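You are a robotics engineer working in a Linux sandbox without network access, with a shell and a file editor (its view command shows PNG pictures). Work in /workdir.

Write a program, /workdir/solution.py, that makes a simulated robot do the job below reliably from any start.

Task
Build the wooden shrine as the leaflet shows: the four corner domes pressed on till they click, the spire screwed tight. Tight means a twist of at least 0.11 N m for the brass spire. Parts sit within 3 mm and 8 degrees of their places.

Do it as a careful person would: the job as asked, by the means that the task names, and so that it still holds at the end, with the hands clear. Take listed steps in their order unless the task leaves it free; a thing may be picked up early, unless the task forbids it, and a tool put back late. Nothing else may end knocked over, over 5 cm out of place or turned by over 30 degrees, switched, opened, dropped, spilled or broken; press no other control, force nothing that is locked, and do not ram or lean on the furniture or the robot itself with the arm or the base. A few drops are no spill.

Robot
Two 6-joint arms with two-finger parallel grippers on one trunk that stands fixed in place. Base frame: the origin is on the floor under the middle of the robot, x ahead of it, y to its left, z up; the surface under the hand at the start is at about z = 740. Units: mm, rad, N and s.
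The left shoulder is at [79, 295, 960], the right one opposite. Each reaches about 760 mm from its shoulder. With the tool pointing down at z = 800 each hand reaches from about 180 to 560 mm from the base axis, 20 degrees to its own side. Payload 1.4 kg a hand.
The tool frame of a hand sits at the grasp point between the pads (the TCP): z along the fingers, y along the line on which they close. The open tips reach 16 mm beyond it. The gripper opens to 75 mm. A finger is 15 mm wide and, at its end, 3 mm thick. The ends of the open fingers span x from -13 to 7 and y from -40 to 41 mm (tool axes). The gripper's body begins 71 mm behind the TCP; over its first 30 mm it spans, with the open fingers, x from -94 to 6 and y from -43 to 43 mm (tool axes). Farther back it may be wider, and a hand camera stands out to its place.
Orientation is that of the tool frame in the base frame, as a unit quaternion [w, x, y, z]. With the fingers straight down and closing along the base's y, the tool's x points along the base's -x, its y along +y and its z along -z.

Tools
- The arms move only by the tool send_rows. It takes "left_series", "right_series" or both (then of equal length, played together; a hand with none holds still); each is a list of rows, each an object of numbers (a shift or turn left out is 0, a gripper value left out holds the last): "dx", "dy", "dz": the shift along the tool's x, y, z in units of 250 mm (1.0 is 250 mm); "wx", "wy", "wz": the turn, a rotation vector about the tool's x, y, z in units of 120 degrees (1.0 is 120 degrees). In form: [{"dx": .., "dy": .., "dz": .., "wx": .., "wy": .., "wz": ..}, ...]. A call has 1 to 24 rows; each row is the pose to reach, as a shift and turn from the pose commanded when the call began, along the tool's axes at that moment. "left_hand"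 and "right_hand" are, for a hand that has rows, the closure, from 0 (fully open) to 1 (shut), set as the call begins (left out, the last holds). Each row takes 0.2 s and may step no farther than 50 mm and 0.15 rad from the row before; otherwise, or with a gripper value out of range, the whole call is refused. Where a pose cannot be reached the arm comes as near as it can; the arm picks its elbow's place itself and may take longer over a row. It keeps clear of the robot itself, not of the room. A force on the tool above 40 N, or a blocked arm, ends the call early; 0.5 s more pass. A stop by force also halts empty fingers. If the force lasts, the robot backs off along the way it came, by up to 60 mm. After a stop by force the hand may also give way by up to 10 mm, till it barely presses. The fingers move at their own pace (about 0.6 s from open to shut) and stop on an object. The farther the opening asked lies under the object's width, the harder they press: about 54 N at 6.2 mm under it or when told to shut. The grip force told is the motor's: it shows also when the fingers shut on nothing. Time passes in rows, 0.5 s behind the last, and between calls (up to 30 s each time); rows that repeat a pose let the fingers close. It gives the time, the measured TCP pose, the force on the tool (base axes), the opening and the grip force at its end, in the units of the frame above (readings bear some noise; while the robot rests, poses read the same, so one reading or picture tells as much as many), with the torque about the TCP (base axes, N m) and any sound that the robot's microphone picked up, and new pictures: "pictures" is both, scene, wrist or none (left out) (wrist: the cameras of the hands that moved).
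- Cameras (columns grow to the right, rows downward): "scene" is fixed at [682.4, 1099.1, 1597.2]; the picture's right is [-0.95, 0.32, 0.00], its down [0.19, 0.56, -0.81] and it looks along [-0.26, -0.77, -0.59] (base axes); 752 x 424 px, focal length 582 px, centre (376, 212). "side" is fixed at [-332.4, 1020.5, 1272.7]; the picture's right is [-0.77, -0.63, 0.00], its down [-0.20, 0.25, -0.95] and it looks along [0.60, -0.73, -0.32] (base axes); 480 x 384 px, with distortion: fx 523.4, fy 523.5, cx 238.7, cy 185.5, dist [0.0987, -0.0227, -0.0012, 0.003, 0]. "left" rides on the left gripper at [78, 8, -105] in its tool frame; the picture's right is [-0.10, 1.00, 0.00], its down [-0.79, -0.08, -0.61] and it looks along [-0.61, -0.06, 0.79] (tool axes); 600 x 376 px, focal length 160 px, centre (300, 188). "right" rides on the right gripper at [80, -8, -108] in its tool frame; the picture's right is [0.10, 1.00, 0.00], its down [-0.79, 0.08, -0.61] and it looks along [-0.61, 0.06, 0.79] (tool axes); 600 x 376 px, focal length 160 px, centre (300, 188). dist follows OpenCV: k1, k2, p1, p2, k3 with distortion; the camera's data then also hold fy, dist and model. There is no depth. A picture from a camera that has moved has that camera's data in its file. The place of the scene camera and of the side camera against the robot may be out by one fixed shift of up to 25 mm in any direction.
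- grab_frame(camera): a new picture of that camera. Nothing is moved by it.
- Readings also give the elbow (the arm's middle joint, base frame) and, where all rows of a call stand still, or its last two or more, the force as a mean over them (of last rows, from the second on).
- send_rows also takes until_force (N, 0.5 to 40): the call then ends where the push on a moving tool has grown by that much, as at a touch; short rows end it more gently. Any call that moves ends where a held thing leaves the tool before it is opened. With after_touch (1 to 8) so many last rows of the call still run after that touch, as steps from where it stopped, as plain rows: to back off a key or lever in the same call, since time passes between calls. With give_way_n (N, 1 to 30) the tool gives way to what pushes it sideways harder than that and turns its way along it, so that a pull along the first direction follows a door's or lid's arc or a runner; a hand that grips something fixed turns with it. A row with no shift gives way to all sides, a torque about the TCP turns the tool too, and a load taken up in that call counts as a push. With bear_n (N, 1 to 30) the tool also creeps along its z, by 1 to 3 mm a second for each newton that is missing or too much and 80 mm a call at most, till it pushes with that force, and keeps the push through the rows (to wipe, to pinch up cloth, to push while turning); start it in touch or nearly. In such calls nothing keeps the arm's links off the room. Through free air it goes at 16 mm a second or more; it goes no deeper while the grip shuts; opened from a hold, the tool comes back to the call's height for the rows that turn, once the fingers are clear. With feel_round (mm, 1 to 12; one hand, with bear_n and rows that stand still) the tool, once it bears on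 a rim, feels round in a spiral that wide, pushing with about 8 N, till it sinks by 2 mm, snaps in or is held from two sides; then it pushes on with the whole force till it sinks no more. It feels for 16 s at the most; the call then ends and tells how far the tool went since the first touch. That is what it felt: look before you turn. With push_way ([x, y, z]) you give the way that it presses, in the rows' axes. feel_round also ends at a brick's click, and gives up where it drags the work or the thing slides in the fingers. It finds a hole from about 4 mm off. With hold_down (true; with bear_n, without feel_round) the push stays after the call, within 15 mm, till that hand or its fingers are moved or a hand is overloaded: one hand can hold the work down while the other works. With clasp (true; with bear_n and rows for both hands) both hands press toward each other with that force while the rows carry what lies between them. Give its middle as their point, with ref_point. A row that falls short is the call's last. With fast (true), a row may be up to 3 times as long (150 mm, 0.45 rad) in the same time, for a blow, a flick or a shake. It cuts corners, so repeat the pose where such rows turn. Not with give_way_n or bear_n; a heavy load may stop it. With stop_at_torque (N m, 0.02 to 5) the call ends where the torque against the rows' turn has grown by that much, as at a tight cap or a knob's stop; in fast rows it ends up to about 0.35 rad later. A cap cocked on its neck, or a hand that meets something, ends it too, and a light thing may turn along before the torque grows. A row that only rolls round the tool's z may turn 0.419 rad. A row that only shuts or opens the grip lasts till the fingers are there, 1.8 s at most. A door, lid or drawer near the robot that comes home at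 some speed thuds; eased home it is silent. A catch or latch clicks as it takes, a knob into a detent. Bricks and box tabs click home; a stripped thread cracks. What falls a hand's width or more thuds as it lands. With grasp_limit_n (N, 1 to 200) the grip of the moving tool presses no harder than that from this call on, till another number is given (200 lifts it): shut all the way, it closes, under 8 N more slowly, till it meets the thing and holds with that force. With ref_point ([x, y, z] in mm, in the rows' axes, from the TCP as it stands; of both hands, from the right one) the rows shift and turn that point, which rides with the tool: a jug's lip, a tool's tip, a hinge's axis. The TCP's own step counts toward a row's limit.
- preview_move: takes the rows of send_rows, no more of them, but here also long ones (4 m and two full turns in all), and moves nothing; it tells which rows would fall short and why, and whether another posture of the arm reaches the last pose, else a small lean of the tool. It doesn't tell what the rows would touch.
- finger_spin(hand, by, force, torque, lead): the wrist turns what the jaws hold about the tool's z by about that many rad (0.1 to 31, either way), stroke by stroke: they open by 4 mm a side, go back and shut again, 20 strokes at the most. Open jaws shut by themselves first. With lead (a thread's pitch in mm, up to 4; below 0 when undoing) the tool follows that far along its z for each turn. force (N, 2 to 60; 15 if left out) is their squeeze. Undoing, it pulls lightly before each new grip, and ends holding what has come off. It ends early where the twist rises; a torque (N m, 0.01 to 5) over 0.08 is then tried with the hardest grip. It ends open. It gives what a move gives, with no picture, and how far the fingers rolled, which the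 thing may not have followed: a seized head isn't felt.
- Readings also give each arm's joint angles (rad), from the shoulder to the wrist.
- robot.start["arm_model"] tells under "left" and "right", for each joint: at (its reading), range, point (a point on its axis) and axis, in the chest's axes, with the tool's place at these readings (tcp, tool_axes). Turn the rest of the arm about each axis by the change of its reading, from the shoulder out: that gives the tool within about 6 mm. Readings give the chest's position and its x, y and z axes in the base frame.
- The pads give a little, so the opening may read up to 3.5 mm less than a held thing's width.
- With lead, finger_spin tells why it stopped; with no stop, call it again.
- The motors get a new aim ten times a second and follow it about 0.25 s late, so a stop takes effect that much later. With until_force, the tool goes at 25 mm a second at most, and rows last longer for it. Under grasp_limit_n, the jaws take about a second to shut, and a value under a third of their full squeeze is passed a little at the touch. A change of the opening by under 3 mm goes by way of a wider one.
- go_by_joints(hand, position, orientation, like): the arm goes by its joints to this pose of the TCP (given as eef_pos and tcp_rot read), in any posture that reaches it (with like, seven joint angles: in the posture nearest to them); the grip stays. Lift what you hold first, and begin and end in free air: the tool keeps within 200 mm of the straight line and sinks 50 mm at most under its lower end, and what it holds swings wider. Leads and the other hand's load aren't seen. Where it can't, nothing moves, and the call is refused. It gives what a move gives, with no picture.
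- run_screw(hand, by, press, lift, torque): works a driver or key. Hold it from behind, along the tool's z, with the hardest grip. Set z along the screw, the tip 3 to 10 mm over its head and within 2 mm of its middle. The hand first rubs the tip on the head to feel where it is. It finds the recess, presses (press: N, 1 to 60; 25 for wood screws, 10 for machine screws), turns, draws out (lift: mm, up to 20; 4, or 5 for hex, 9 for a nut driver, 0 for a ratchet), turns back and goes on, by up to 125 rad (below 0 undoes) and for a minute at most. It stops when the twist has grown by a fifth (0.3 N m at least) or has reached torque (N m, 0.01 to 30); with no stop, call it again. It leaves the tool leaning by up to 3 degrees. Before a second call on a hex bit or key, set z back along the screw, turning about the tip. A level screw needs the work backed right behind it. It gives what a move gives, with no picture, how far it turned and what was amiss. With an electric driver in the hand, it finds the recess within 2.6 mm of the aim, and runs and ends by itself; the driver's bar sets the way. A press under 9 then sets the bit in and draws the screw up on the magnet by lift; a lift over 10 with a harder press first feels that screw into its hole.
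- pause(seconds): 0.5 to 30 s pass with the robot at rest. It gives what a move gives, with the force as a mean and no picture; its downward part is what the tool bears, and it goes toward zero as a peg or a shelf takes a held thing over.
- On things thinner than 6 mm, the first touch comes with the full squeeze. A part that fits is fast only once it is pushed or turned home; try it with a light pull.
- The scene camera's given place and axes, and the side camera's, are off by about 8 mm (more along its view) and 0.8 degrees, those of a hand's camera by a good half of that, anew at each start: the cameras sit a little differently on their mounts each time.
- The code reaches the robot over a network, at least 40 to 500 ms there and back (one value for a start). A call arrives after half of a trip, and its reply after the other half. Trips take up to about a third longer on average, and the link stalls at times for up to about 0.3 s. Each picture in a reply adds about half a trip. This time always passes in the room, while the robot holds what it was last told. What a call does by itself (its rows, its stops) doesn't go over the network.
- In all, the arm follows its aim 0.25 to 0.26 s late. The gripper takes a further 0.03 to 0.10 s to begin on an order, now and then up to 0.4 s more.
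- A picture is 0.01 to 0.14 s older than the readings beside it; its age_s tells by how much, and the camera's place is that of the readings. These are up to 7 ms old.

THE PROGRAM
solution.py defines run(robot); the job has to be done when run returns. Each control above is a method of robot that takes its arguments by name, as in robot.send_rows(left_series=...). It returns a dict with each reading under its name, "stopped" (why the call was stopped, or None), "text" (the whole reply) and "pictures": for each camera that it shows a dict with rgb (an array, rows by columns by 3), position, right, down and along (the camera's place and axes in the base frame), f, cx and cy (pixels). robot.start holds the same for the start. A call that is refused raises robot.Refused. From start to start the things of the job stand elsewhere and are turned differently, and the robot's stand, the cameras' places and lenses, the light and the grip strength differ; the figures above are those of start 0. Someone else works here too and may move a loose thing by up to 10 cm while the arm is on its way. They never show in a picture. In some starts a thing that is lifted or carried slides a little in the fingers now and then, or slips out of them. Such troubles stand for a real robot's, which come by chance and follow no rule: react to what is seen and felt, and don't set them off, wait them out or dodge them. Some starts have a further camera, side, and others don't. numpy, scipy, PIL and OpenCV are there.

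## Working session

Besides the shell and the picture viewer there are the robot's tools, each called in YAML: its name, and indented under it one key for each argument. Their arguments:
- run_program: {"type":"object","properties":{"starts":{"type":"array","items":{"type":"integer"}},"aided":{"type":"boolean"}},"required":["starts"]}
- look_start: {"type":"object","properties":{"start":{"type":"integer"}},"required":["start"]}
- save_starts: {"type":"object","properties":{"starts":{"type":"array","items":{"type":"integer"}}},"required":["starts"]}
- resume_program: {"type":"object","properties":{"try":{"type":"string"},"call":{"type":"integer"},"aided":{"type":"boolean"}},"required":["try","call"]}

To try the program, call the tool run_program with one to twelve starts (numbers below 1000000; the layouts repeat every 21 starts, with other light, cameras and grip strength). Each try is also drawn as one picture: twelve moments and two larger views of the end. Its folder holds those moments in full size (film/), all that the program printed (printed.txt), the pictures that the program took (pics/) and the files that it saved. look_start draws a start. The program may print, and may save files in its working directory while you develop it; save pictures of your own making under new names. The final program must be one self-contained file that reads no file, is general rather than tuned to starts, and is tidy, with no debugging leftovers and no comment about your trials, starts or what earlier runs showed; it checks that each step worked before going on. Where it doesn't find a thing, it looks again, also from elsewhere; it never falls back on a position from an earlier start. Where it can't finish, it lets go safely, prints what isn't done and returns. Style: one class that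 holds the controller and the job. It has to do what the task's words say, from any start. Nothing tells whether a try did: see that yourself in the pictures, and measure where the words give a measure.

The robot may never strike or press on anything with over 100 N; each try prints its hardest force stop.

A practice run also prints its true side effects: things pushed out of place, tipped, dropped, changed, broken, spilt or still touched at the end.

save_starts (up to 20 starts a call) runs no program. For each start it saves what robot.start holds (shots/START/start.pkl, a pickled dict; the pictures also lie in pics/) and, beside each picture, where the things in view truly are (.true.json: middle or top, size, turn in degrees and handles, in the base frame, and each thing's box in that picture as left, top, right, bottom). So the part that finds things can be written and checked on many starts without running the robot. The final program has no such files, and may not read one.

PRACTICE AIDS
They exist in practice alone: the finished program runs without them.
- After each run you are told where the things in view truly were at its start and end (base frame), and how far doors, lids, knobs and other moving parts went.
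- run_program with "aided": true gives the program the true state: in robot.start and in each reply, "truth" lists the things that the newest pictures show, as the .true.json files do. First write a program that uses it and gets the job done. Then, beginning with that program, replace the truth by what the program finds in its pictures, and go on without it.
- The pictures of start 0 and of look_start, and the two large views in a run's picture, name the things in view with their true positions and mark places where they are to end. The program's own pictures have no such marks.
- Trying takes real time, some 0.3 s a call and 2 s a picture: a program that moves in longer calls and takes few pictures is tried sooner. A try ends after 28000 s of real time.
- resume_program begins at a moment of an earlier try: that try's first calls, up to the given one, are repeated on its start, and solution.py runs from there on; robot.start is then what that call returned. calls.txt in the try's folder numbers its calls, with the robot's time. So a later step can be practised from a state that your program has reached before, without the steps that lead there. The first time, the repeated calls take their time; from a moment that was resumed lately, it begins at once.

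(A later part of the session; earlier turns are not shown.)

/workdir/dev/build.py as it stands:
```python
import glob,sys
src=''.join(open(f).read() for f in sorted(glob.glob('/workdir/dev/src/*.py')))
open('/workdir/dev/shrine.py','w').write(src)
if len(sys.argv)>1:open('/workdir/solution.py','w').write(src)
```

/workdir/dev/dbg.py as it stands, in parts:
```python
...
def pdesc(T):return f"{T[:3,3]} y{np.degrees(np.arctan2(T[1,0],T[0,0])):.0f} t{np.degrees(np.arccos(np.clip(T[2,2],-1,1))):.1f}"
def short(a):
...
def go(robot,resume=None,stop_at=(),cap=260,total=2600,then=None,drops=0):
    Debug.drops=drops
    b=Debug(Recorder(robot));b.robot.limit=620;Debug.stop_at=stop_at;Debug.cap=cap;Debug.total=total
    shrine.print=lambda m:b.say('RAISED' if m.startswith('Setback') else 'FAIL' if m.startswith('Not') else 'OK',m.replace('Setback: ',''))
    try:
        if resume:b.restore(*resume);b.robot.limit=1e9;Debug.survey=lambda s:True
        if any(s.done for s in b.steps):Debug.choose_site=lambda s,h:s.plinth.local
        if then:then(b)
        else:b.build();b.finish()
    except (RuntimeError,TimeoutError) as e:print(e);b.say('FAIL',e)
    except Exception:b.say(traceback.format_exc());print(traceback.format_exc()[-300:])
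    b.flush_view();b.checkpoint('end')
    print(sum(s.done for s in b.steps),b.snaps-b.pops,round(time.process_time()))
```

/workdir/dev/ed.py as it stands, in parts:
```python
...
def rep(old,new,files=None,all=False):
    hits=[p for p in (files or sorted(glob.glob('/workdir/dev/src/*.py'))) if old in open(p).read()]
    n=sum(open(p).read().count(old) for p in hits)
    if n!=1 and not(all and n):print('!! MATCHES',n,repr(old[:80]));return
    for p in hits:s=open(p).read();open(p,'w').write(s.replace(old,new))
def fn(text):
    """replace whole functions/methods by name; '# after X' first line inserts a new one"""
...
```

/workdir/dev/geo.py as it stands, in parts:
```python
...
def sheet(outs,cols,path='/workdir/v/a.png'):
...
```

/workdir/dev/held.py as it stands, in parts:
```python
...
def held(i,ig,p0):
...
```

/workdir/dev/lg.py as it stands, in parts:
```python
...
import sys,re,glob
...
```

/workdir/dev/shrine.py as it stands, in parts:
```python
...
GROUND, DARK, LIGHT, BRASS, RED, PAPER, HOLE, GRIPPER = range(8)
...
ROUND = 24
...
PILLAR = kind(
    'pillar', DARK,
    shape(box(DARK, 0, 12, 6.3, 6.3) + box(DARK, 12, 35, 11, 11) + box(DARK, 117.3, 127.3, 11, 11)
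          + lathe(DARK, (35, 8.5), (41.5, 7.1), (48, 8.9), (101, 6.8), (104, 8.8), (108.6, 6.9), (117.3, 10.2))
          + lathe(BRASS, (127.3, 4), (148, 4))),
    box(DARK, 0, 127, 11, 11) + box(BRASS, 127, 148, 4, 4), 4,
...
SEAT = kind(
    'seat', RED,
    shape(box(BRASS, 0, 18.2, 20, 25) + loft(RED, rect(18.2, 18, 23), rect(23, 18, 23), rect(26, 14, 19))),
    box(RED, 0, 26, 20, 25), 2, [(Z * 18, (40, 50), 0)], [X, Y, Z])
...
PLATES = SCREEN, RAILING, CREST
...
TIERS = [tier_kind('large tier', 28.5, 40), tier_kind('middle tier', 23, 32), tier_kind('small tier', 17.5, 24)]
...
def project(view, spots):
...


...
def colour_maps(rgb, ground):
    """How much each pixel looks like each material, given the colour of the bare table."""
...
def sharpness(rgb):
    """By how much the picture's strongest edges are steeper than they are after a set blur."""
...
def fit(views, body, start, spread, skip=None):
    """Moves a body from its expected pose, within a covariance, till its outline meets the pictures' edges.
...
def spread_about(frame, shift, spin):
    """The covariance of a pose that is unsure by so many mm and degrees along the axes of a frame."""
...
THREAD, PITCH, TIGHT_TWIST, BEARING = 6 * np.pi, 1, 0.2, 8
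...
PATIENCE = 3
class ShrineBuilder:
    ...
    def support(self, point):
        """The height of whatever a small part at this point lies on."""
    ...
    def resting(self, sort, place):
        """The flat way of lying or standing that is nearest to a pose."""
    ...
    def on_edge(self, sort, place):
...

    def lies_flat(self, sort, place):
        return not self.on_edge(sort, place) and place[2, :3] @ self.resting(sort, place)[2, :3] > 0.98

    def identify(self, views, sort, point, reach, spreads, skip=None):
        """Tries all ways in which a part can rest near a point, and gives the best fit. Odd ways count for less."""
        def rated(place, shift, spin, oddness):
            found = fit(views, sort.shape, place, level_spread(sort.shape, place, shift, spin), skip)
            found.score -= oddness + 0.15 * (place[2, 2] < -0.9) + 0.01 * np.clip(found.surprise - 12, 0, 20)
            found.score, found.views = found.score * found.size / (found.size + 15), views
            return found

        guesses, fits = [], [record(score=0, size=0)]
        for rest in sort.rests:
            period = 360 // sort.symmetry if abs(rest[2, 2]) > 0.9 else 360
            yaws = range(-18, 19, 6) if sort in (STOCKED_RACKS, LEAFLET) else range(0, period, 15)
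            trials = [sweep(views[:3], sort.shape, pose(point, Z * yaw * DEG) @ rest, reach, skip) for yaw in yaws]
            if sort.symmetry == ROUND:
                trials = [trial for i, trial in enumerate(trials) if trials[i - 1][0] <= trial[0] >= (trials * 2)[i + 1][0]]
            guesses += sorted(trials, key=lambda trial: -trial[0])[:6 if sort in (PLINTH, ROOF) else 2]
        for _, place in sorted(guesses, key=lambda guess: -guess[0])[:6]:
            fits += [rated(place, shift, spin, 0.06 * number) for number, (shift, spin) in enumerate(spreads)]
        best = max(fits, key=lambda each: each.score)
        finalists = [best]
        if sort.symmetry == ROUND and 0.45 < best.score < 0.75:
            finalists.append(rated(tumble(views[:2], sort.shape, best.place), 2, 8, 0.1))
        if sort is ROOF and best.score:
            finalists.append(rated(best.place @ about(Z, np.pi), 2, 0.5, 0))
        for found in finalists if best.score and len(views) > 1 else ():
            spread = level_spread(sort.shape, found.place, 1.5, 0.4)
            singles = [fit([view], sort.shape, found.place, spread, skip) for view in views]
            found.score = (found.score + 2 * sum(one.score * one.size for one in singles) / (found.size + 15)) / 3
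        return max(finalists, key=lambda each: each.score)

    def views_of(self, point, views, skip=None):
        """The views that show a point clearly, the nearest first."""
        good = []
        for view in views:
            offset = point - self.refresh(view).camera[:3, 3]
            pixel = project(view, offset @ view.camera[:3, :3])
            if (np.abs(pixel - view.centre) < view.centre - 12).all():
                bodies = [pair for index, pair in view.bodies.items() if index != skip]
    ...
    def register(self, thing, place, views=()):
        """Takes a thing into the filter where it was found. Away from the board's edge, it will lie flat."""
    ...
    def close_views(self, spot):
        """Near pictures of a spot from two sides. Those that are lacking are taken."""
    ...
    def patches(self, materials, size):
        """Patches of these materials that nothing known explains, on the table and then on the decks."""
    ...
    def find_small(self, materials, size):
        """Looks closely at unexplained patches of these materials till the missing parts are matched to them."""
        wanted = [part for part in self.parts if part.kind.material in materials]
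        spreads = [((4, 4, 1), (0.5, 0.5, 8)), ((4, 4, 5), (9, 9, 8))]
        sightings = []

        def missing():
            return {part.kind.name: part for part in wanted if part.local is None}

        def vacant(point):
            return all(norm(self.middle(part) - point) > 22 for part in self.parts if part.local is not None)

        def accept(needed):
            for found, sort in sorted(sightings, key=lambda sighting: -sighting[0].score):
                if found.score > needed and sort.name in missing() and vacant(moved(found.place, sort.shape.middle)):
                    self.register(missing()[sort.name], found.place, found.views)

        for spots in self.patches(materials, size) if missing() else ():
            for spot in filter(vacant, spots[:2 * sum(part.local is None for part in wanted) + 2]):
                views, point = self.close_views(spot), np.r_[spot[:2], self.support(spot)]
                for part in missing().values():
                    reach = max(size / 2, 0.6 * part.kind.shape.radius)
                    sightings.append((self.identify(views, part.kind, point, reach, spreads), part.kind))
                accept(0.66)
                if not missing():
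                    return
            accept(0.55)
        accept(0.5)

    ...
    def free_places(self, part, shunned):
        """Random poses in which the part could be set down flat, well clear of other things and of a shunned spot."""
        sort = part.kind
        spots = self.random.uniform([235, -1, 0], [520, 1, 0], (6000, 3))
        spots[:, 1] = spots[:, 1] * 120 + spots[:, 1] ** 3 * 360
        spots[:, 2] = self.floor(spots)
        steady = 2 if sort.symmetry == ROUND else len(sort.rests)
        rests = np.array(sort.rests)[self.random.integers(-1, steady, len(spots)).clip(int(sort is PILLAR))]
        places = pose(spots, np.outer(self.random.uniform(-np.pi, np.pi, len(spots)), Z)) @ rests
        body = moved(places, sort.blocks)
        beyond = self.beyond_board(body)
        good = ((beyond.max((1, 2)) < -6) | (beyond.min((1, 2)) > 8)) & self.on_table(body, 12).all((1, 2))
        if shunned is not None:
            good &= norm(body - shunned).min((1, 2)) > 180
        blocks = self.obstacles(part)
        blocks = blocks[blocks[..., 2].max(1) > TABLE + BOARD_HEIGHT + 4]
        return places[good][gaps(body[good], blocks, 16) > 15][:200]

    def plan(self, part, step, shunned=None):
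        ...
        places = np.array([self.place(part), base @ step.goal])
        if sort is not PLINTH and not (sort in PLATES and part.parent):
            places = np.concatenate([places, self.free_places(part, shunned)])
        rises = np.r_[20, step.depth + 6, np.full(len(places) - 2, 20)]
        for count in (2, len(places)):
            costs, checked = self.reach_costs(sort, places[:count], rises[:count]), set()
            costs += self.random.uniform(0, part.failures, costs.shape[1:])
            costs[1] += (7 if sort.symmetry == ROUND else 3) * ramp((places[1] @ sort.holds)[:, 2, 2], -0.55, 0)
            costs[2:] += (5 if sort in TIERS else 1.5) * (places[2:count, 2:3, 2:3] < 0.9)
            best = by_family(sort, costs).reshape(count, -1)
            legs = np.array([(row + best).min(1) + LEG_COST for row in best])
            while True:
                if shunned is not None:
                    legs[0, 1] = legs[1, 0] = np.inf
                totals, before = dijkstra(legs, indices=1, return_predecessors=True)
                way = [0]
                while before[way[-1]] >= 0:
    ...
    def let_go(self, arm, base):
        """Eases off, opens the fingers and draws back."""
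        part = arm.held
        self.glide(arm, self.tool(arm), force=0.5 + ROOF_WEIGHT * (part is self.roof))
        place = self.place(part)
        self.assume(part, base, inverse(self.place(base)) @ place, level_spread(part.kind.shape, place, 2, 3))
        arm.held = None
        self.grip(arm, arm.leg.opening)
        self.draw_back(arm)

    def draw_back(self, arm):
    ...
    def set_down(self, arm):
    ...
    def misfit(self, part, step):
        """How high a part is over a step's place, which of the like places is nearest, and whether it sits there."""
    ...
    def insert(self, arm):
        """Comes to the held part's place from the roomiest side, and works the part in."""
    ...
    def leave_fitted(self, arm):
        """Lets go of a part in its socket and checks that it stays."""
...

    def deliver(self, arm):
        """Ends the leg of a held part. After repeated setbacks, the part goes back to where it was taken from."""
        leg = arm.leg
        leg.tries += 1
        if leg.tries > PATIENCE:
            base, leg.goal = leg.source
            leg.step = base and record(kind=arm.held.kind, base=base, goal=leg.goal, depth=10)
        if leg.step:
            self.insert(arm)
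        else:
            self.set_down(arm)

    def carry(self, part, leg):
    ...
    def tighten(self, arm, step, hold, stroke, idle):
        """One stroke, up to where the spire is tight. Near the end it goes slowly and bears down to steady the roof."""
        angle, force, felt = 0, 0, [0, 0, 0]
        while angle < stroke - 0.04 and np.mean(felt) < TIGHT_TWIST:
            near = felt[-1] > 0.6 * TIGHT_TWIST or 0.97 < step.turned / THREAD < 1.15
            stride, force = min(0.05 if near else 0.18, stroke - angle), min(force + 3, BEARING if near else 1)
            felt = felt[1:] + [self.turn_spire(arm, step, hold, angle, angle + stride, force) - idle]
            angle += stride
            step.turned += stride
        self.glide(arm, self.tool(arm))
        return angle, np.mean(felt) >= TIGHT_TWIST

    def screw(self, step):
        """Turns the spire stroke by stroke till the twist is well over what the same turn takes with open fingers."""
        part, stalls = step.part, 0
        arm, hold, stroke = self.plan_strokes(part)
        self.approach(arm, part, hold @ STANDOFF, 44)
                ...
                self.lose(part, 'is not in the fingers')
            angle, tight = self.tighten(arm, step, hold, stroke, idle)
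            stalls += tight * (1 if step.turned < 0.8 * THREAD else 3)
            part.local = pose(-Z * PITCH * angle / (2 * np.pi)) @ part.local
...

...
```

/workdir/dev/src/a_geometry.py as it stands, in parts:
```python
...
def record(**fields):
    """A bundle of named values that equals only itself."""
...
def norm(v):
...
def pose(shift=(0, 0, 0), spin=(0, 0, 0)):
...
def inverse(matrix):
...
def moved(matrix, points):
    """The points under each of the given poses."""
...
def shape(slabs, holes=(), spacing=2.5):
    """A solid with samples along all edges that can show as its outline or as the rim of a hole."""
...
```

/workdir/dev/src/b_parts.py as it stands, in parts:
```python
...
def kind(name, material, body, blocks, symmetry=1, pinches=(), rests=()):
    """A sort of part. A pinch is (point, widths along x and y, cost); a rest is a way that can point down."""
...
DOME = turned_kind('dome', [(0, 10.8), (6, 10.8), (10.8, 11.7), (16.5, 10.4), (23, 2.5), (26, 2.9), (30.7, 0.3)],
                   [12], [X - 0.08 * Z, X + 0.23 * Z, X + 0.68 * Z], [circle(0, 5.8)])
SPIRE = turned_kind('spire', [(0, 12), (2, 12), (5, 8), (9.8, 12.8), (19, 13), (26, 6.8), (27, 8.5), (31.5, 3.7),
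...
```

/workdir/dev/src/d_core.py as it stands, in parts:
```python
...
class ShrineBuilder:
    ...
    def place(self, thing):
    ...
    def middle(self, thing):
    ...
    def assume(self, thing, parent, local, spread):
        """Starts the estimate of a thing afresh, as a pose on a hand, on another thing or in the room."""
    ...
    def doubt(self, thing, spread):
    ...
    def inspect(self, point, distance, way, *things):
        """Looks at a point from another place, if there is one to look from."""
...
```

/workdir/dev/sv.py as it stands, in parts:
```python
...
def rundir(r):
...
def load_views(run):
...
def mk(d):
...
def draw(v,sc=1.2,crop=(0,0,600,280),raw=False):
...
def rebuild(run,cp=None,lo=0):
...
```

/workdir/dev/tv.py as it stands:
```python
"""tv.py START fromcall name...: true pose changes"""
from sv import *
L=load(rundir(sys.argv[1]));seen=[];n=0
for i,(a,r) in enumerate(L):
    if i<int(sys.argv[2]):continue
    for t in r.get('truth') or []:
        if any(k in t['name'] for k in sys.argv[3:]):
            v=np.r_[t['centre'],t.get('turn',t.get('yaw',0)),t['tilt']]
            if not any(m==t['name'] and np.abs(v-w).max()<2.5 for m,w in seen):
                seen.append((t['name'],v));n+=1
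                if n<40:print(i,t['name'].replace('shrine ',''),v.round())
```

```bash
cd /workdir/dev; cat > /tmp/e.py <<'E'
import sys;sys.path.insert(0,'/workdir/dev')
from ed import *
rep('[X - 0.08 * Z, X + 0.23 * Z, X + 0.68 * Z]','[X - 0.08 * Z, X + 0.68 * Z, X + 0.23 * Z]')
rep('''        steady = 2 if sort.symmetry == ROUND else len(sort.rests)
        rests = np.array(sort.rests)[self.random.integers(-1, steady, len(spots)).clip(int(sort is PILLAR))]
''','''        rests = np.array(sort.rests)[self.random.integers(-1, len(sort.rests[:3]), len(spots)).clip(int(sort is PILLAR))]
''')
rep('''(places[2:count, 2:3, 2:3] < 0.9)''','''(1 - places[2:count, 2:3, 2:3]) ** 2''')
rep('''            costs[2:] += (5 if sort in TIERS else 1.5) *''','''            costs[2:] += (4 if sort in TIERS else 1.7) *''')
rep('''wanted = [part for part in self.parts if part.kind.material in materials]''','''wanted = [part for part in self.parts if part.kind.material in materials or part.kind is SEAT and BRASS in materials]''')
E
python3 /tmp/e.py; python3 build.py; (timeout 400 python3 -u fk.py 034_start85 034_start90 034_start96 032_start94 034_start87 > /tmp/a.txt 2>&1 &) ; timeout 400 python3 -u fk.py 032_start91 028_start49 032_start95 031_start71 031_start75 > /tmp/b.txt 2>&1; sleep 20; cat /tmp/a.txt /tmp/b.txt | cut -c1-260
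```

```text
034_start85 66s clock 718 R0 pil:22+ pil:11 dom:31+ dom:17+ lar:13+ e is built.
034_start90 76s clock 765 R0 dom:32+ dom:16+ lar:14+ RAKE mid:14+ e is built.
034_start96 44s clock 703 R0 dom:25+ lar:14+ spi:15 e is built.
032_start94 56s clock 720 R0 pil:26+ lam:23+ pil:11 dom:11 RAKE sma:13 e is built.
034_start87 69s clock 728 R40 pli:6 [0. 0.]-12 lar:13+ mid:12+ spi:12+ e is built.
032_start91 54s clock 660 R0 spi:32+ spi:14 e is built.
028_start49 74s clock 666 R0 spi:34+ spi:15 e is built.
032_start95 51s clock 754 R40 pli:6 [0. 0.]-12 roo:12+ dom:23+ RAKE spi:18+ e is built.
031_start71 70s clock 725 R1 dom:41+ dom:16+ lar:15+ e is built.
031_start75 59s clock 696 R0 dom:26+ lar:14+ spi:15 e is built.
```

```bash
cd /workdir/dev; sed -n '/^def sweep/,$p' src/c_vision.py; ls ../runs/034_start89/ | grep cp | tr '\n' ' '; python3 lg.py 89 375 400 | cut -c1-170 | head -50
```

```text
def sweep(views, body, place, reach, skip=None):
    """Slides a body over a grid and gives the pose at which its outline best parts its colour from the rest."""
    line = np.linspace(-reach, reach, 21)
    shifts = np.array(list(product(line, line, [0])))
    total, size = np.zeros(len(shifts)), 20
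    for view in views:
        edges = outline(view, body, place, skip)
        if len(edges.weight):
            pixels = project(view, edges.spot[:, None] + shifts @ view.camera[:3, :3])
            across = (edges.normal * (1 + 0.06 * reach * view.focal / edges.spot[:, 2:]))[:, None]
            weight = edges.weight * (edges.material != HOLE)
            total += weight @ (likeness(view, edges, pixels - across) - likeness(view, edges, pixels + across))
            size += weight.sum()
    return total.max() / size, pose(shifts[total.argmax()]) @ place


def spread_about(frame, shift, spin):
    """The covariance of a pose that is unsure by so many mm and degrees along the axes of a frame."""
    carry = adjoint(frame) * np.r_[np.broadcast_to(shift, 3), np.broadcast_to(spin, 3) * DEG]
    return carry @ carry.T


def level_spread(body, place, shift, spin):
    """The same about the body's middle, with the room's axes."""
    return spread_about(inverse(place) @ pose(moved(place, body.middle)), shift, spin)


def tumble(views, body, place):
    """Tries a round body's axis in all directions about its bulk, and gives the pose that fits best."""
    centre = body.middle * 0.75
    turns = [about(Z, yaw) @ about(Y, tilt) for tilt in np.arange(15, 150, 30) * DEG
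             for yaw in np.linspace(0, 2 * np.pi, int(12 * np.sin(tilt)) + 1)[1:]]
    starts = pose(moved(place, centre)) @ turns @ pose(-centre)
    return max((fit(views, body, start, level_spread(body, start, 2, 9)) for start in starts), key=lambda each: each.score).place


def open_sight(view, height, skip=None):
    """A mask of the pixels through which a level plane is seen past all known bodies."""
    mask = np.full(view.rgb.shape[:2], 255, np.uint8)
    for index, (body, place) in view.bodies.items():
        relative = inverse(view.camera) @ place
        for hull in body.hulls if index != skip else ():
            spots = moved(relative, hull)
            if spots[:, 2].max() > 20 and moved(place, hull)[:, 2].max() > height:
                ring = cv2.convexHull(np.clip(project(view, spots), -2e4, 2e4).round().astype(np.int32))
                cv2.fillConvexPoly(mask, ring, 0)
    return cv2.erode(mask, np.ones((5, 5), np.uint8))


def stains(views, materials, height, size, area, skip=None):
    """Places on a level plane where most views show a patch of these materials that no known body explains."""
    cell = size / 5
    grid = np.stack(np.meshgrid(*[np.arange(low, high, cell) for low, high in area.T], [height], indexing='ij'), -1)
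    colour, weight = 0, 1e-3
    for view in views:
        spots = moved(inverse(view.camera), grid[:, :, 0])
        pixels = project(view, spots)
        share = sample(open_sight(view, height - 12, skip), pixels) / 255 * ramp(norm(spots), 650, 200)
        colour = colour + share * np.max([sample(view.maps[m], pixels) for m in materials], 0) / 255
        weight = weight + share
    colour = colour / (weight + 0.1)
    response = cv2.GaussianBlur(colour, (0, 0), 1.5) - cv2.GaussianBlur(colour, (0, 0), 6)
    peaks = (response == cv2.dilate(response, np.ones((7, 7), np.uint8))) & (response > 0.12)
    peaks = np.argwhere(peaks[1:-1, 1:-1]) + 1
    return [grid[i, j, 0] for i, j in sorted(peaks, key=lambda peak: -response[tuple(peak)])]
cp124.pkl cp183.pkl cp231.pkl cp257.pkl cp283.pkl cp309.pkl cp336.pkl cp364.pkl cp498.pkl cp526.pkl cp656.pkl cp93.pkl 375 RAISED dropped.
376 RAISED the pillar is not in the fingers.
380 r pl00/0.0/0.0 ro00/0.0/0.0
382 r pl71/0.8/0.1
385 l pl63/1.4/0.1 ro00/0.0/0.0
388 r pl76/0.3/0.2 ro75/0.1/0.0
390 r pl68/0.4/0.1 ro00/0.0/0.0
393 r pl63/1.1/0.1 ro00/0.0/0.0
393 identify [v390 v393 v388 v385] pillar [ 524.1 -134.6  749. ] -> <0.24 397 [ 524.3 -160.3  761.4] y-100 t90.4>
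395 r
397 r pl63/1.7/0.2
399 r pl71/0.5/0.1
```

```bash
cd /workdir/dev; cat > vw.py <<'E'
"""views as recorded, with the bodies known then"""
from sv import *
def views(run,ns):
    V=load_views(rundir(run));out=[]
    for n in ns:
        v=mk(V[n]);v.maps,v.sharpness=colour_maps(v.rgb,V[n]['ground']),sharpness(v.rgb);out.append(v)
    return out
def builder(run,cp):
    b=rebuild(run,cp,9999);b.refresh=lambda v:v;return b
E
cat > /tmp/q.py <<'E'
import sys;sys.path.insert(0,'/workdir/dev')
from vw import *
b=builder('034_start89',364);V=views('034_start89',[390,393,388,385])
sp=[((4, 4, 1), (0.5, 0.5, 8)), ((4, 4, 5), (9, 9, 8))]
for dz in(0,7,13):
  for reach in(45,60):b.identify(V,PILLAR,np.array([524,-134.6,749+dz]),reach,sp)
E
python3 /tmp/q.py | cut -c1-200
```

```text
0 identify [v390 v393 v388 v385] pillar [ 524.  -134.6  749. ] -> <0.25 391 [ 524.3 -160.4  761.3] y-101 t90.4>
0 identify [v390 v393 v388 v385] pillar [ 524.  -134.6  749. ] -> <0.24 390 [ 524.5 -160.2  761.2] y-105 t90.3>
0 identify [v390 v393 v388 v385] pillar [ 524.  -134.6  756. ] -> <0.64 1063 [ 538.4 -117.1  774.1] y-11 t90.8>
0 identify [v390 v393 v388 v385] pillar [ 524.  -134.6  756. ] -> <0.34 363 [ 521.5 -150.8  772.9] y-135 t96.1>
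0 identify [v390 v393 v388 v385] pillar [ 524.  -134.6  762. ] -> <0.65 1065 [ 538.4 -117.1  774.1] y28 t90.8>
0 identify [v390 v393 v388 v385] pillar [ 524.  -134.6  762. ] -> <0.65 1065 [ 538.4 -117.1  774.1] y29 t90.8>
```

```bash
cd /workdir/dev; cat > /tmp/e.py <<'E'
import sys;sys.path.insert(0,'/workdir/dev')
from ed import *
fn('''
    def lies_flat(self, sort, place):
        rest = self.resting(sort, place)
        raised = moved(place, sort.shape.middle)[2] - moved(rest, sort.shape.middle)[2]
        return not self.on_edge(sort, place) and place[2, :3] @ rest[2, :3] > 0.98 and raised < 9
@@
    def find_small(self, materials, size):
        """Looks closely at unexplained patches of these materials till the missing parts are matched to them.

        A long part is also sought a little higher, where it would lie across the racks.
        """
        wanted = [part for part in self.parts if part.kind.material in materials or part.kind is SEAT and BRASS in materials]
        spreads = [((4, 4, 1), (0.5, 0.5, 8)), ((4, 4, 5), (9, 9, 8))]
        sightings = []

        def missing():
            return {part.kind.name: part for part in wanted if part.local is None}

        def vacant(point):
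            return (self.support(point + 12 * Z) < point[2] + 4
                    and all(norm(self.middle(part) - point) > 22 for part in self.parts if part.local is not None))

        def accept(needed):
            for found, sort in sorted(sightings, key=lambda sighting: -sighting[0].score):
                if found.score > needed and sort.name in missing() and vacant(moved(found.place, sort.shape.middle)):
                    self.register(missing()[sort.name], found.place, found.views)

        for spots in self.patches(materials, size) if missing() else ():
            for spot in filter(vacant, spots[:2 * sum(part.local is None for part in wanted) + 2]):
                views = self.close_views(spot)
                for sort in [part.kind for part in missing().values()]:
                    for raised in (0, 12)[:1 + (sort in (PILLAR, *PLATES))]:
                        point, reach = np.r_[spot[:2], self.support(spot) + raised], max(size / 2, 0.6 * sort.shape.radius)
                        sightings.append((self.identify(views, sort, point, reach, spreads), sort))
                accept(0.66)
                if not missing():
                    return
            accept(0.55)
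        accept(0.5)
''')
E
python3 /tmp/e.py; python3 build.py; python3 lg.py 90 640 690 | cut -c1-170 | head -40; ls ../runs/034_start90/ | grep cp | tr '\n' ' '
```

```text
643 l pl00/0.0/0.0 ro00/0.0/0.0 la87/2.6/0.2
645 l pl84/1.6/0.2 ro86/0.2/0.0 la88/0.1/0.0
651 register large tier15 [331.3  91.5 749. ] y-11 t0.0 -> None
652 l pl70/1.0/0.1 ro71/0.1/0.0 la92/2.7/0.1
652 plan large tier15 -> <right w57 c7.7 last=True [-0. -0. 12.] y-0 t0.0 lean45>
655 r pl00/0.0/0.0 ro00/0.0/0.0 la66/1.6/0.3
657 r pl00/0.0/0.0 ro00/0.0/0.0 la50/0.4/0.1
661 r pl00/0.0/0.0 ro00/0.0/0.0 la76/5.9/8.9
662 DROP large tier15 [ 447.9 -164.7 1015.4] y-1 t2.5
663 RAISED dropped.
664 RAISED the large tier is not in the fingers.
669 l pl70/0.6/0.0 ro73/0.2/0.0
672 r pl86/1.0/0.2 ro79/0.1/0.0
674 r pl93/1.0/0.1 ro75/0.1/0.1
676 r pl80/0.8/0.1 ro70/0.1/0.1
678 r
680 r pl70/0.7/0.1 ro68/0.2/0.0
682 r pl91/1.0/0.1 ro94/0.2/0.0
684 r pl81/0.9/0.0 ro00/0.0/0.0
686 r pl87/0.5/0.1 ro76/0.0/0.1
688 r pl63/0.4/0.1 ro61/0.2/0.1
cp122.pkl cp151.pkl cp185.pkl cp286.pkl cp314.pkl cp342.pkl cp370.pkl cp397.pkl cp423.pkl cp451.pkl cp457.pkl cp486.pkl cp511.pkl cp571.pkl cp582.pkl cp607.pkl cp634.pkl cp825.pkl cp96.pkl 
```

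```bash
cd /workdir/dev; cat > /tmp/q.py <<'E'
import sys;sys.path.insert(0,'/workdir/dev')
from vw import *
V=views('034_start90',[674,676]);out=[]
for v in V:
    roof=v.bodies[120+6*13][1];pl=roof@pose(Z*12)
    for sp in((1.2,1.5),(1.2,4),(3,6)):
        f=fit([v],TIERS[0].shape,pl,spread_about(np.eye(4),*sp));print(short(f),pdesc(inverse(pl)@f.place))
    v.bodies[1]=(TIERS[0].shape,pl);u,w=project(v,moved(inverse(v.camera)@pl,Z*10));out.append(draw(v,5,(u-60,w-50,u+60,w+50)))
geo.sheet(out,2)
E
python3 /tmp/q.py | cut -c1-200; ls -t ../v | head -2
```

```text
<0.56 286 [ 452.  -162.5  909.7] y-1 t1.6> [ 1.8  0.6 -0.3] y-0 t1.7
<0.70 270 [ 452.3 -162.6  909.7] y-1 t2.1> [ 2.1  0.6 -0.4] y-0 t2.2
<0.69 217 [ 453.1 -163.1  908.5] y-1 t1.9> [ 2.9  0.1 -1.5] y-1 t2.0
<0.40 338 [ 450.7 -163.9  910.8] y-1 t1.5> [ 0.5 -0.7  0.7] y-1 t1.5
<0.49 262 [ 453.7 -162.4  909.3] y-1 t3.7> [ 3.5  0.9 -0.8] y-0 t3.7
<0.61 233 [ 454.8 -160.4  907. ] y-0 t3.6> [ 4.5  2.9 -3.1] y-0 t3.6
a.png
b.png
```

View /workdir/v/a.png

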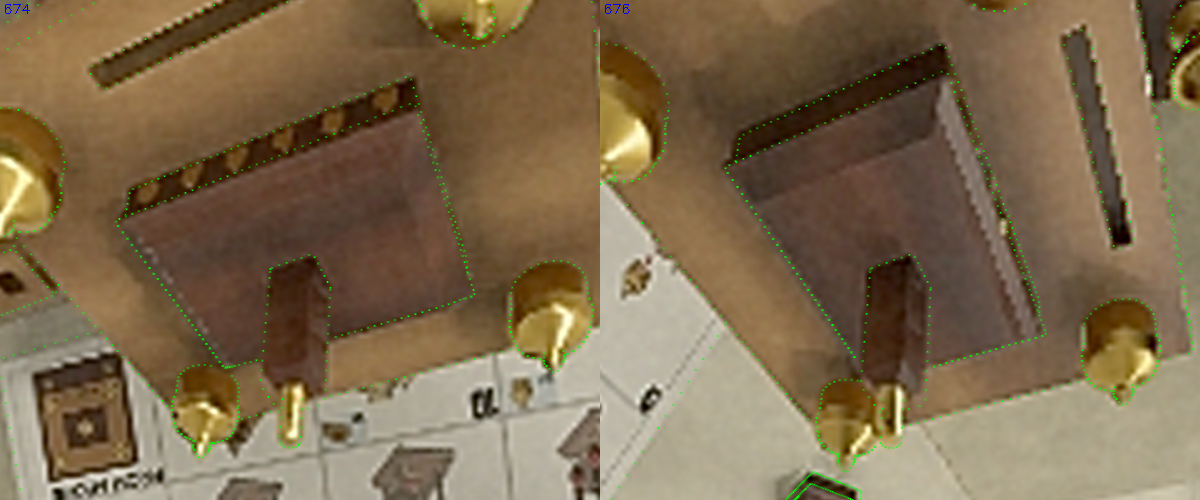

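```bash
cd /workdir/dev; cat > /tmp/e.py <<'E'
import sys;sys.path.insert(0,'/workdir/dev')
from ed import *
fn('''
    def revisit(self, part, parent, local):
        """Looks from two sides at a place where a part last was, and sees whether it stands in a socket there."""
        body, spread, scores = part.kind.shape, spread_about(np.eye(4), 1.2, 1.5), []
        for side in (0.7, -0.7):
            self.inspect(moved(self.place(parent) @ local, body.middle), 240, (-0.6, side, 1))
            scores += [fit([view], body, self.place(parent) @ local, spread).score for view in self.views[-1:]]
        if parent and sum(scores) > (1.05 if part.kind.symmetry == ROUND else 0.85):
            self.assume(part, parent, local, spread)
''')
E
python3 /tmp/e.py; python3 build.py; python3 sm.py 034 96 | cut -c1-900; python3 lg.py 96 596 750 | grep -v "^[0-9]* [lr] " | cut -c1-200 | head -40
```

```text
96: T349 T349 se0 ba1 ra0 ra1 la0 la3 pi1 pi0 [369 stopped in row 8 (right hand): held thing left tool; command] [370 pillar is not in fingers.] + pi0 pi0 ro0 S do1 S do0 DROP P P do2 do5! do0 do0 [617 dome does not go in.] S do3 P S P S P do0 do0 do0 do0 [745 dome does not go in.] do0 do0 do0 do0 do0 do0 do0 do0 do5! S do1 S S + S do0 + [1064 stopped in row 10 (right hand): held thing left tool; comman] [1065 large tier is not in fingers.] + la0 mi0 sm0 sp1 screw19.18 cr0 OK T2089
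602 stir dome True 1.4,2.4,15.4 -0.3,-0.7,5.6 0.4,-0.7,1.6
604 above 0.8 True
613 stir dome True 2.2,-0.1,15.0 0.2,0.4,5.0 1.0,0.3,1.5
615 above 0.6 True
617 RAISED the dome does not go in.
627 register dome12 [ 281.9 -304.5  749. ] y2 t0.0 -> None
628 plan dome12 -> <right w23 c7.3 last=True [ 47. -58.  12.] y15 t0.0 lean40>
656 heard: snap
656 stir dome True 0.1,-1.4,12.2 1.8,-1.0,7.2 ~1.7,-0.0,6.9 ~0.6,-1.8,7.0 ~0.8,2.6,4.0 0.2,-1.0,-0.0
657 heard: pop
659 above 0.9 True
662 above 1.0 True
662 == reseat 12 dome cpu 176 clock 1049.30
662 above 0.0 True
662 plan dome12 -> <right w23 c6.7 last=True [ 47. -58.  12.] y15 t0.0 lean30>
671 heard: snap
673 heard: pop
674 above 0.8 False
675 == reseat 11 dome cpu 178 clock 1067.70
675 above 0.0 True
675 plan dome14 -> <right w23 c6.6 last=True [47. 58. 12.] y-0 t0.0 lean30>
683 heard: snap
686 above -0.2 True
687 == step 13 dome cpu 180 clock 1081.50
687 plan dome13 -> <right w23 c6.2 last=True [-47.  58.  12.] y-60 t0.0 lean20>
707 heard: pop
707 stir dome True 0.5,-1.1,15.5 -1.4,-1.6,4.5 -2.2,-1.2,-2.3
709 above -5.0 False
718 stir dome True 0.1,-2.7,15.5 -0.4,-2.1,4.9 -1.4,-1.3,-3.3
720 above -4.3 False
730 stir dome True -0.6,-1.8,15.4 -1.2,-1.3,1.9 -1.5,-1.0,-2.1
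732 above -4.8 False
741 stir dome True 0.3,-0.5,14.9 -0.8,-1.1,4.8 -2.5,-1.6,-2.1
743 above -11.6 False
745 RAISED the dome does not go in.
```

```bash
cd /workdir/dev; python3 lg.py 96 520 600 | cut -c1-170 | head -60; python3 tv.py 96 500 roof pillar | cut -c1-1500 | head -30
```

```text
524 r pl79/0.5/0.1 ro33/0.0/0.0 do82/0.5/0.2
527 l pl78/2.2/0.2 ro65/1.6/0.3 do82/0.1/0.9
528 r pl00/0.0/0.0 ro72/1.4/0.4 do88/0.1/0.1
532 l pl74/0.4/0.2 ro63/0.3/0.1 do68/0.5/0.4
533 r pl00/0.0/0.0 ro70/0.8/0.2 do83/0.1/0.3
535 heard: snap
536 stir dome True 1.5,0.2,13.4 -0.3,-0.1,6.1 ~-0.2,-2.7,0.5 -0.4,-0.6,0.4
539 above 0.6 True
540 l pl77/0.3/0.2 ro64/0.2/0.1 do70/0.5/0.4
541 r pl00/0.0/0.0 ro75/0.9/0.2 do67/0.1/0.1
541 above 0.3 True
541 == step 12 dome cpu 162 clock 895.70
541 plan dome12 -> <right w23 c6.4 last=True [ 47. -58.  12.] y-60 t0.0 lean20>
544 r pl53/0.4/0.1 ro65/0.2/0.1 do72/0.2/0.1
547 r pl59/0.8/0.1 ro51/0.3/0.0 do73/0.2/0.3
551 r pl66/0.7/0.1 ro71/0.2/0.1 do84/0.4/0.8
554 l pl00/0.0/0.0 ro79/0.6/0.1 do74/0.8/1.9
555 r pl90/0.7/0.1 ro60/0.4/0.1 do89/0.1/0.6
558 l pl00/0.0/0.0 ro87/0.1/0.0 do73/0.2/0.6
559 r pl91/1.0/0.0 ro59/0.2/0.1 do82/0.1/0.3
561 heard: snap
561 stir dome True 0.2,0.0,12.7 -0.4,-0.8,4.3 0.2,-1.1,0.1
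562 DROP dome12 [ 480.5 -221.6  910.3] y-60 t0.3
563 RAISED dropped.
568 l pl00/0.0/0.0 ro05/0.0/0.0 do67/1.1/0.3
569 r pl89/0.6/0.0 ro21/0.0/0.0 do77/0.4/0.3
573 l pl00/0.0/0.0 ro07/0.0/0.0 do70/0.3/0.3
574 r pl87/0.2/0.1 ro11/0.0/0.0 do76/0.1/0.1
576 heard: pop
577 heard: pop
578 stir dome True -1.1,-0.2,12.8 -1.1,-0.5,11.7 ~-4.5,-1.0,8.4 ~-0.3,0.5,1.4 0.2,0.9,1.7
580 above 0.8 True
582 r pl94/0.7/0.1 ro34/0.0/0.0 do86/0.2/0.5
583 l pl00/0.0/0.0 ro31/0.0/0.0 do74/0.4/0.4
584 r pl93/0.0/0.0 ro35/0.0/0.0 do83/0.1/0.2
586 l pl00/0.0/0.0 ro32/0.0/0.0 do69/0.2/1.0
587 r pl95/0.4/0.0 ro30/0.0/0.0 do76/0.2/0.2
593 stir dome False 0.6,1.6,15.3 2.6,0.4,8.8 ~0.7,2.1,8.4 ~1.9,2.2,9.1 ~0.4,0.6,8.6 ~1.7,-0.2,8.6 ~-0.8,0.8,8.8
593 above 8.8 False
595 r pl93/0.5/0.0 ro37/0.0/0.0 do84/0.5/0.6
596 l pl00/0.0/0.0 ro31/0.0/0.0 do68/0.8/1.3
597 r pl92/0.1/0.0 ro37/0.0/0.0 do82/0.2/0.4
599 l pl00/0.0/0.0 ro37/0.0/0.0 do69/0.4/0.6
600 r pl90/0.3/0.0 ro33/0.0/0.0 do76/0.1/0.5
500 pillar [ 492. -102.  844.    0.    0.]
500 pillar [ 492. -218.  844.  -90.    0.]
500 pillar [ 398. -102.  844.  -91.    0.]
500 pillar [ 398. -218.  844.  -90.    0.]
500 roof [ 445. -162.  966.  -90.    0.]
505 roof [ 445. -159.  955.  -90.    0.]
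506 roof [ 442. -160.  942.  -90.    0.]
510 roof [ 445. -160.  940.  -90.    0.]
566 pillar [ 490. -104.  859.   -1.    1.]
566 pillar [ 489. -219.  862.  -91.    1.]
570 pillar [ 491. -219.  857.  -90.    0.]
570 roof [ 443. -162.  952.  -89.    1.]
576 pillar [ 487. -104.  858.    1.    2.]
576 pillar [ 490. -218.  853.  -91.    2.]
576 pillar [ 395. -104.  845.  -90.    3.]
576 roof [ 438. -164.  949.  -88.    3.]
577 roof [ 444. -166.  947.  -89.    6.]
591 roof [ 445. -169.  947.  -90.    6.]
653 roof [ 444. -163.  948.  -89.    6.]
656 pillar [ 492. -221.  845.  -91.    2.]
656 pillar [ 398. -105.  845.  -90.    3.]
656 pillar [ 398. -221.  845.  -91.    3.]
673 pillar [ 491. -108.  858.    0.    4.]
673 roof [ 445. -173.  947.  -90.    6.]
708 roof [ 442. -171.  947.  -90.    5.]
```

```bash
cd /workdir/dev; cat > /tmp/e.py <<'E'
import sys;sys.path.insert(0,'/workdir/dev')
from ed import *
fn('''
    def deliver(self, arm):
        """Ends the leg of a held part. After repeated setbacks, the part goes back to where it was taken from."""
        leg = arm.leg
        if leg.step and self.snaps > leg.snaps and self.misfit(arm.held, leg.step).sits:
            return self.leave_fitted(arm)
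        leg.tries += 1
        if leg.tries > PATIENCE:
            base, leg.goal = leg.source
            leg.step = base and record(kind=arm.held.kind, base=base, goal=leg.goal, depth=10)
        return self.insert(arm) if leg.step else self.set_down(arm)
''')
rep('''        return angle, np.mean(felt) >= TIGHT_TWIST
''','''        return angle, np.mean(felt)
''')
rep('''            angle, tight = self.tighten(arm, step, hold, stroke, idle)
            stalls += tight * (1''','''            angle, felt = self.tighten(arm, step, hold, stroke, idle)
            stalls += (felt >= TIGHT_TWIST) * (1''')
rep('''        self.draw_back(arm)
        self.doubt(self.roof, 4''','''        print(f'The spire is tight after {step.turned / (2 * np.pi):.2f} turns, at a twist of {felt:.2f} N m.')
        self.draw_back(arm)
        self.doubt(self.roof, 4''')
E
python3 /tmp/e.py; python3 build.py; sed -n 1,188p src/a_geometry.py; cat build.py
```

```text
"""Builds the wooden shrine with two soft arms and their hand cameras.

The outlines of the known parts are fitted to each picture. One Kalman filter keeps the poses of
the parts together with the errors of the arms, so every look also calibrates the robot. A planner
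picks the hand, the grasp and any stops on the way for each part, and every step is checked.
Units are mm, rad and N. A part's origin is the middle of its foot, and its x points to the back.
"""
from contextlib import suppress
from itertools import combinations, product
from types import SimpleNamespace

import cv2
import numpy as np
from scipy.sparse.csgraph import dijkstra
from scipy.spatial.transform import Rotation

X, Y, Z = np.eye(3)
DEG = np.pi / 180


def record(**fields):
    """A bundle of named values that equals only itself."""
    return SimpleNamespace(identity=object(), **fields)


# Rigid motions. Most of these also work on stacks.

def norm(v):
    return np.linalg.norm(v, axis=-1)


def unit(v):
    return v / np.maximum(norm(v), 1e-9)[..., None]


def ramp(value, zero, one):
    return np.clip((value - zero) / (one - zero), 0, 1)


def pose(shift=(0, 0, 0), spin=(0, 0, 0)):
    shift, spin = np.broadcast_arrays(np.asarray(shift, float), np.asarray(spin, float))
    matrix = np.zeros(shift.shape[:-1] + (4, 4))
    turn = Rotation.from_rotvec(spin.reshape(-1, 3).copy()).as_matrix()
    matrix[..., :3, :3] = turn.reshape(shift.shape + (3,))
    matrix[..., :3, 3] = shift
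    matrix[..., 3, 3] = 1
    return matrix


def about(axis, angle):
    return pose(spin=np.multiply.outer(angle, axis))


def twist(matrix):
    return np.r_[matrix[:3, 3], Rotation.from_matrix(matrix[:3, :3]).as_rotvec()]


def inverse(matrix):
    return np.linalg.inv(matrix)


def between(start, end, shift, spin):
    """Poses on the straight way after one pose up to another, so many mm and rad apart at most."""
    way = twist(inverse(start) @ end)
    count = int(max(norm(way[:3]) / shift, norm(way[3:]) / spin)) + 1
    shares = np.arange(1, count + 1)[:, None] / count
    return start @ pose(way[:3] * shares, way[3:] * shares)


def moved(matrix, points):
    """The points under each of the given poses."""
    points = np.asarray(points, float)
    flat = points.reshape(-1, 3) @ matrix[..., :3, :3].swapaxes(-1, -2) + matrix[..., None, :3, 3]
    return flat.reshape(matrix.shape[:-2] + points.shape)


def adjoint(matrix):
    """Carries a small motion (shift, spin) from a frame into that frame's parent."""
    result = np.zeros((6, 6))
    result[:3, :3] = result[3:, 3:] = matrix[:3, :3]
    result[:3, 3:] = np.cross(matrix[:3, 3], matrix[:3, :3].T).T
    return result


DOWN = about(Y, np.pi)


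# Shapes: unions of convex slabs, each spanned between two rings of points.

GROUND, DARK, LIGHT, BRASS, RED, PAPER, HOLE, GRIPPER = range(8)


def rect(z, half_x, half_y, x=0, y=0):
    return np.array([[x + a * half_x, y + b * half_y, z] for a, b in ((1, 1), (-1, 1), (-1, -1), (1, -1))], float)


def circle(z, radius, x=0, y=0):
    angle = np.arange(16) * np.pi / 8
    return np.c_[np.cos(angle), np.sin(angle), 0 * angle] * radius * 1.006 + [x, y, z]


def loft(material, *rings):
    return [(material, a, b) for a, b in zip(rings, rings[1:])]


def box(material, bottom, top, *outline):
    return loft(material, rect(bottom, *outline), rect(top, *outline))


def lathe(material, *profile):
    return loft(material, *[circle(z, radius) for z, radius in profile])


def tapered(*profile):
    return loft(BRASS, *[rect(z, half, half) for z, half in profile])


def corners(slabs):
    return np.array([np.r_[a, b] for _, a, b in slabs])


def side_normals(a, b):
    normals = unit(np.cross(np.roll(b, -1, 0) - a, b - np.roll(a, -1, 0)))
    middle = (a + b).mean(0) / 2
    up = unit(np.cross(a[1] - a[0], a[2] - a[1]))
    return normals * np.sign(((a - middle) * normals).sum(1))[:, None], up * np.sign(up @ (middle - a[0]))


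def solid(slabs):
    """A shape that rays can be cast at."""
    planes = []
    for _, a, b in slabs:
        sides, up = side_normals(a, b)
        faces = np.r_[np.c_[sides, (sides * a).sum(1)], [np.r_[-up, -up @ a[0]], np.r_[up, up @ b[0]]]]
        planes.append(np.resize(faces, (18, 4)))
    hulls = [np.r_[a, b] for _, a, b in slabs]
    points = np.concatenate(hulls)
    middle = (points.min(0) + points.max(0)) / 2
    return record(planes=np.array(planes), hulls=hulls, materials=np.array([slab[0] for slab in slabs]),
                  centres=np.array([hull.mean(0) for hull in hulls]), points=points,
                  radii=np.array([norm(hull - hull.mean(0)).max() for hull in hulls]),
                  middle=middle, radius=norm(points - middle).max())


def shape(slabs, holes=(), spacing=2.5):
    """A solid with samples along all edges that can show as its outline or as the rim of a hole."""
    samples = []

    def edge(start, end, first, second, material):
        length = norm(end - start)
        count = max(1, round(length / spacing))
        if length > 0.8:
            for share in (np.arange(count) + 0.5) / count:
                samples.append([*(start + (end - start) * share), *((end - start) / count), *first, *second, material])

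    for material, a, b in slabs:
        sides, up = side_normals(a, b)
        for i in range(len(a)):
            edge(a[i - 1], a[i], sides[i - 1], -up, material)
            edge(b[i - 1], b[i], sides[i - 1], up, material)
            edge(a[i], b[i], sides[i], sides[i - 1], material)
    for ring in holes:
        for start, end in zip(ring, np.roll(ring, -1, 0)):
            edge(start, end, Z if start[2] else -Z, unit(np.cross(end - start, Z)), HOLE)
    samples = np.array(samples)
    result = solid(slabs)
    result.edges = record(point=samples[:, :3], run=samples[:, 3:6], first=samples[:, 6:9],
                          second=samples[:, 9:12], material=samples[:, 12].astype(int))
    return result


def cast(bodies, origin, rays):
    """Distance along unit rays to the nearest of some (solid, pose) pairs, and the material met."""
    distance, material = np.full(len(rays), np.inf), np.full(len(rays), GROUND)
    for body, place in bodies:
        start, ways = (origin - place[:3, 3]) @ place[:3, :3], rays @ place[:3, :3]
        offsets = body.centres - start
        ray, slab = np.nonzero((offsets ** 2).sum(1) - (ways @ offsets.T) ** 2 < body.radii ** 2)
        if len(ray):
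            slope = np.einsum('nmi,ni->nm', body.planes[slab, :, :3], ways[ray])
            slope[np.abs(slope) < 1e-9] = 1e-9
            crossing = (body.planes[..., 3] - body.planes[..., :3] @ start)[slab] / slope
            enter = np.where(slope < 0, crossing, -np.inf).max(1)
            leave = np.where(slope > 0, crossing, np.inf).min(1)
            hits = np.nonzero((enter > 0) & (enter < np.minimum(leave, distance[ray])))[0]
            hits = hits[np.argsort(-enter[hits])]
            distance[ray[hits]], material[ray[hits]] = enter[hits], body.materials[slab[hits]]
    return distance, material
import glob,sys
src=''.join(open(f).read() for f in sorted(glob.glob('/workdir/dev/src/*.py')))
open('/workdir/dev/shrine.py','w').write(src)
if len(sys.argv)>1:open('/workdir/solution.py','w').write(src)
```

```bash
cd /workdir/dev; sed -i "s/else 'OK',m.replace/else 'OK' if 'built' in m else 'said',m.replace/" dbg.py; timeout 200 python3 fk.py 032_start84 | cut -c1-250; python3 build.py x; python3 -m pyflakes ../solution.py 2>&1 | head; awk 'length>125' ../solution.py | wc -l; cp -r src src_037
```

```text
032_start84 27s clock 644 R4 pil:11  is tight after 0.11 turns, at a twist of 0.33 N m. e is built.
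python3.13: No module named pyflakes
8
```

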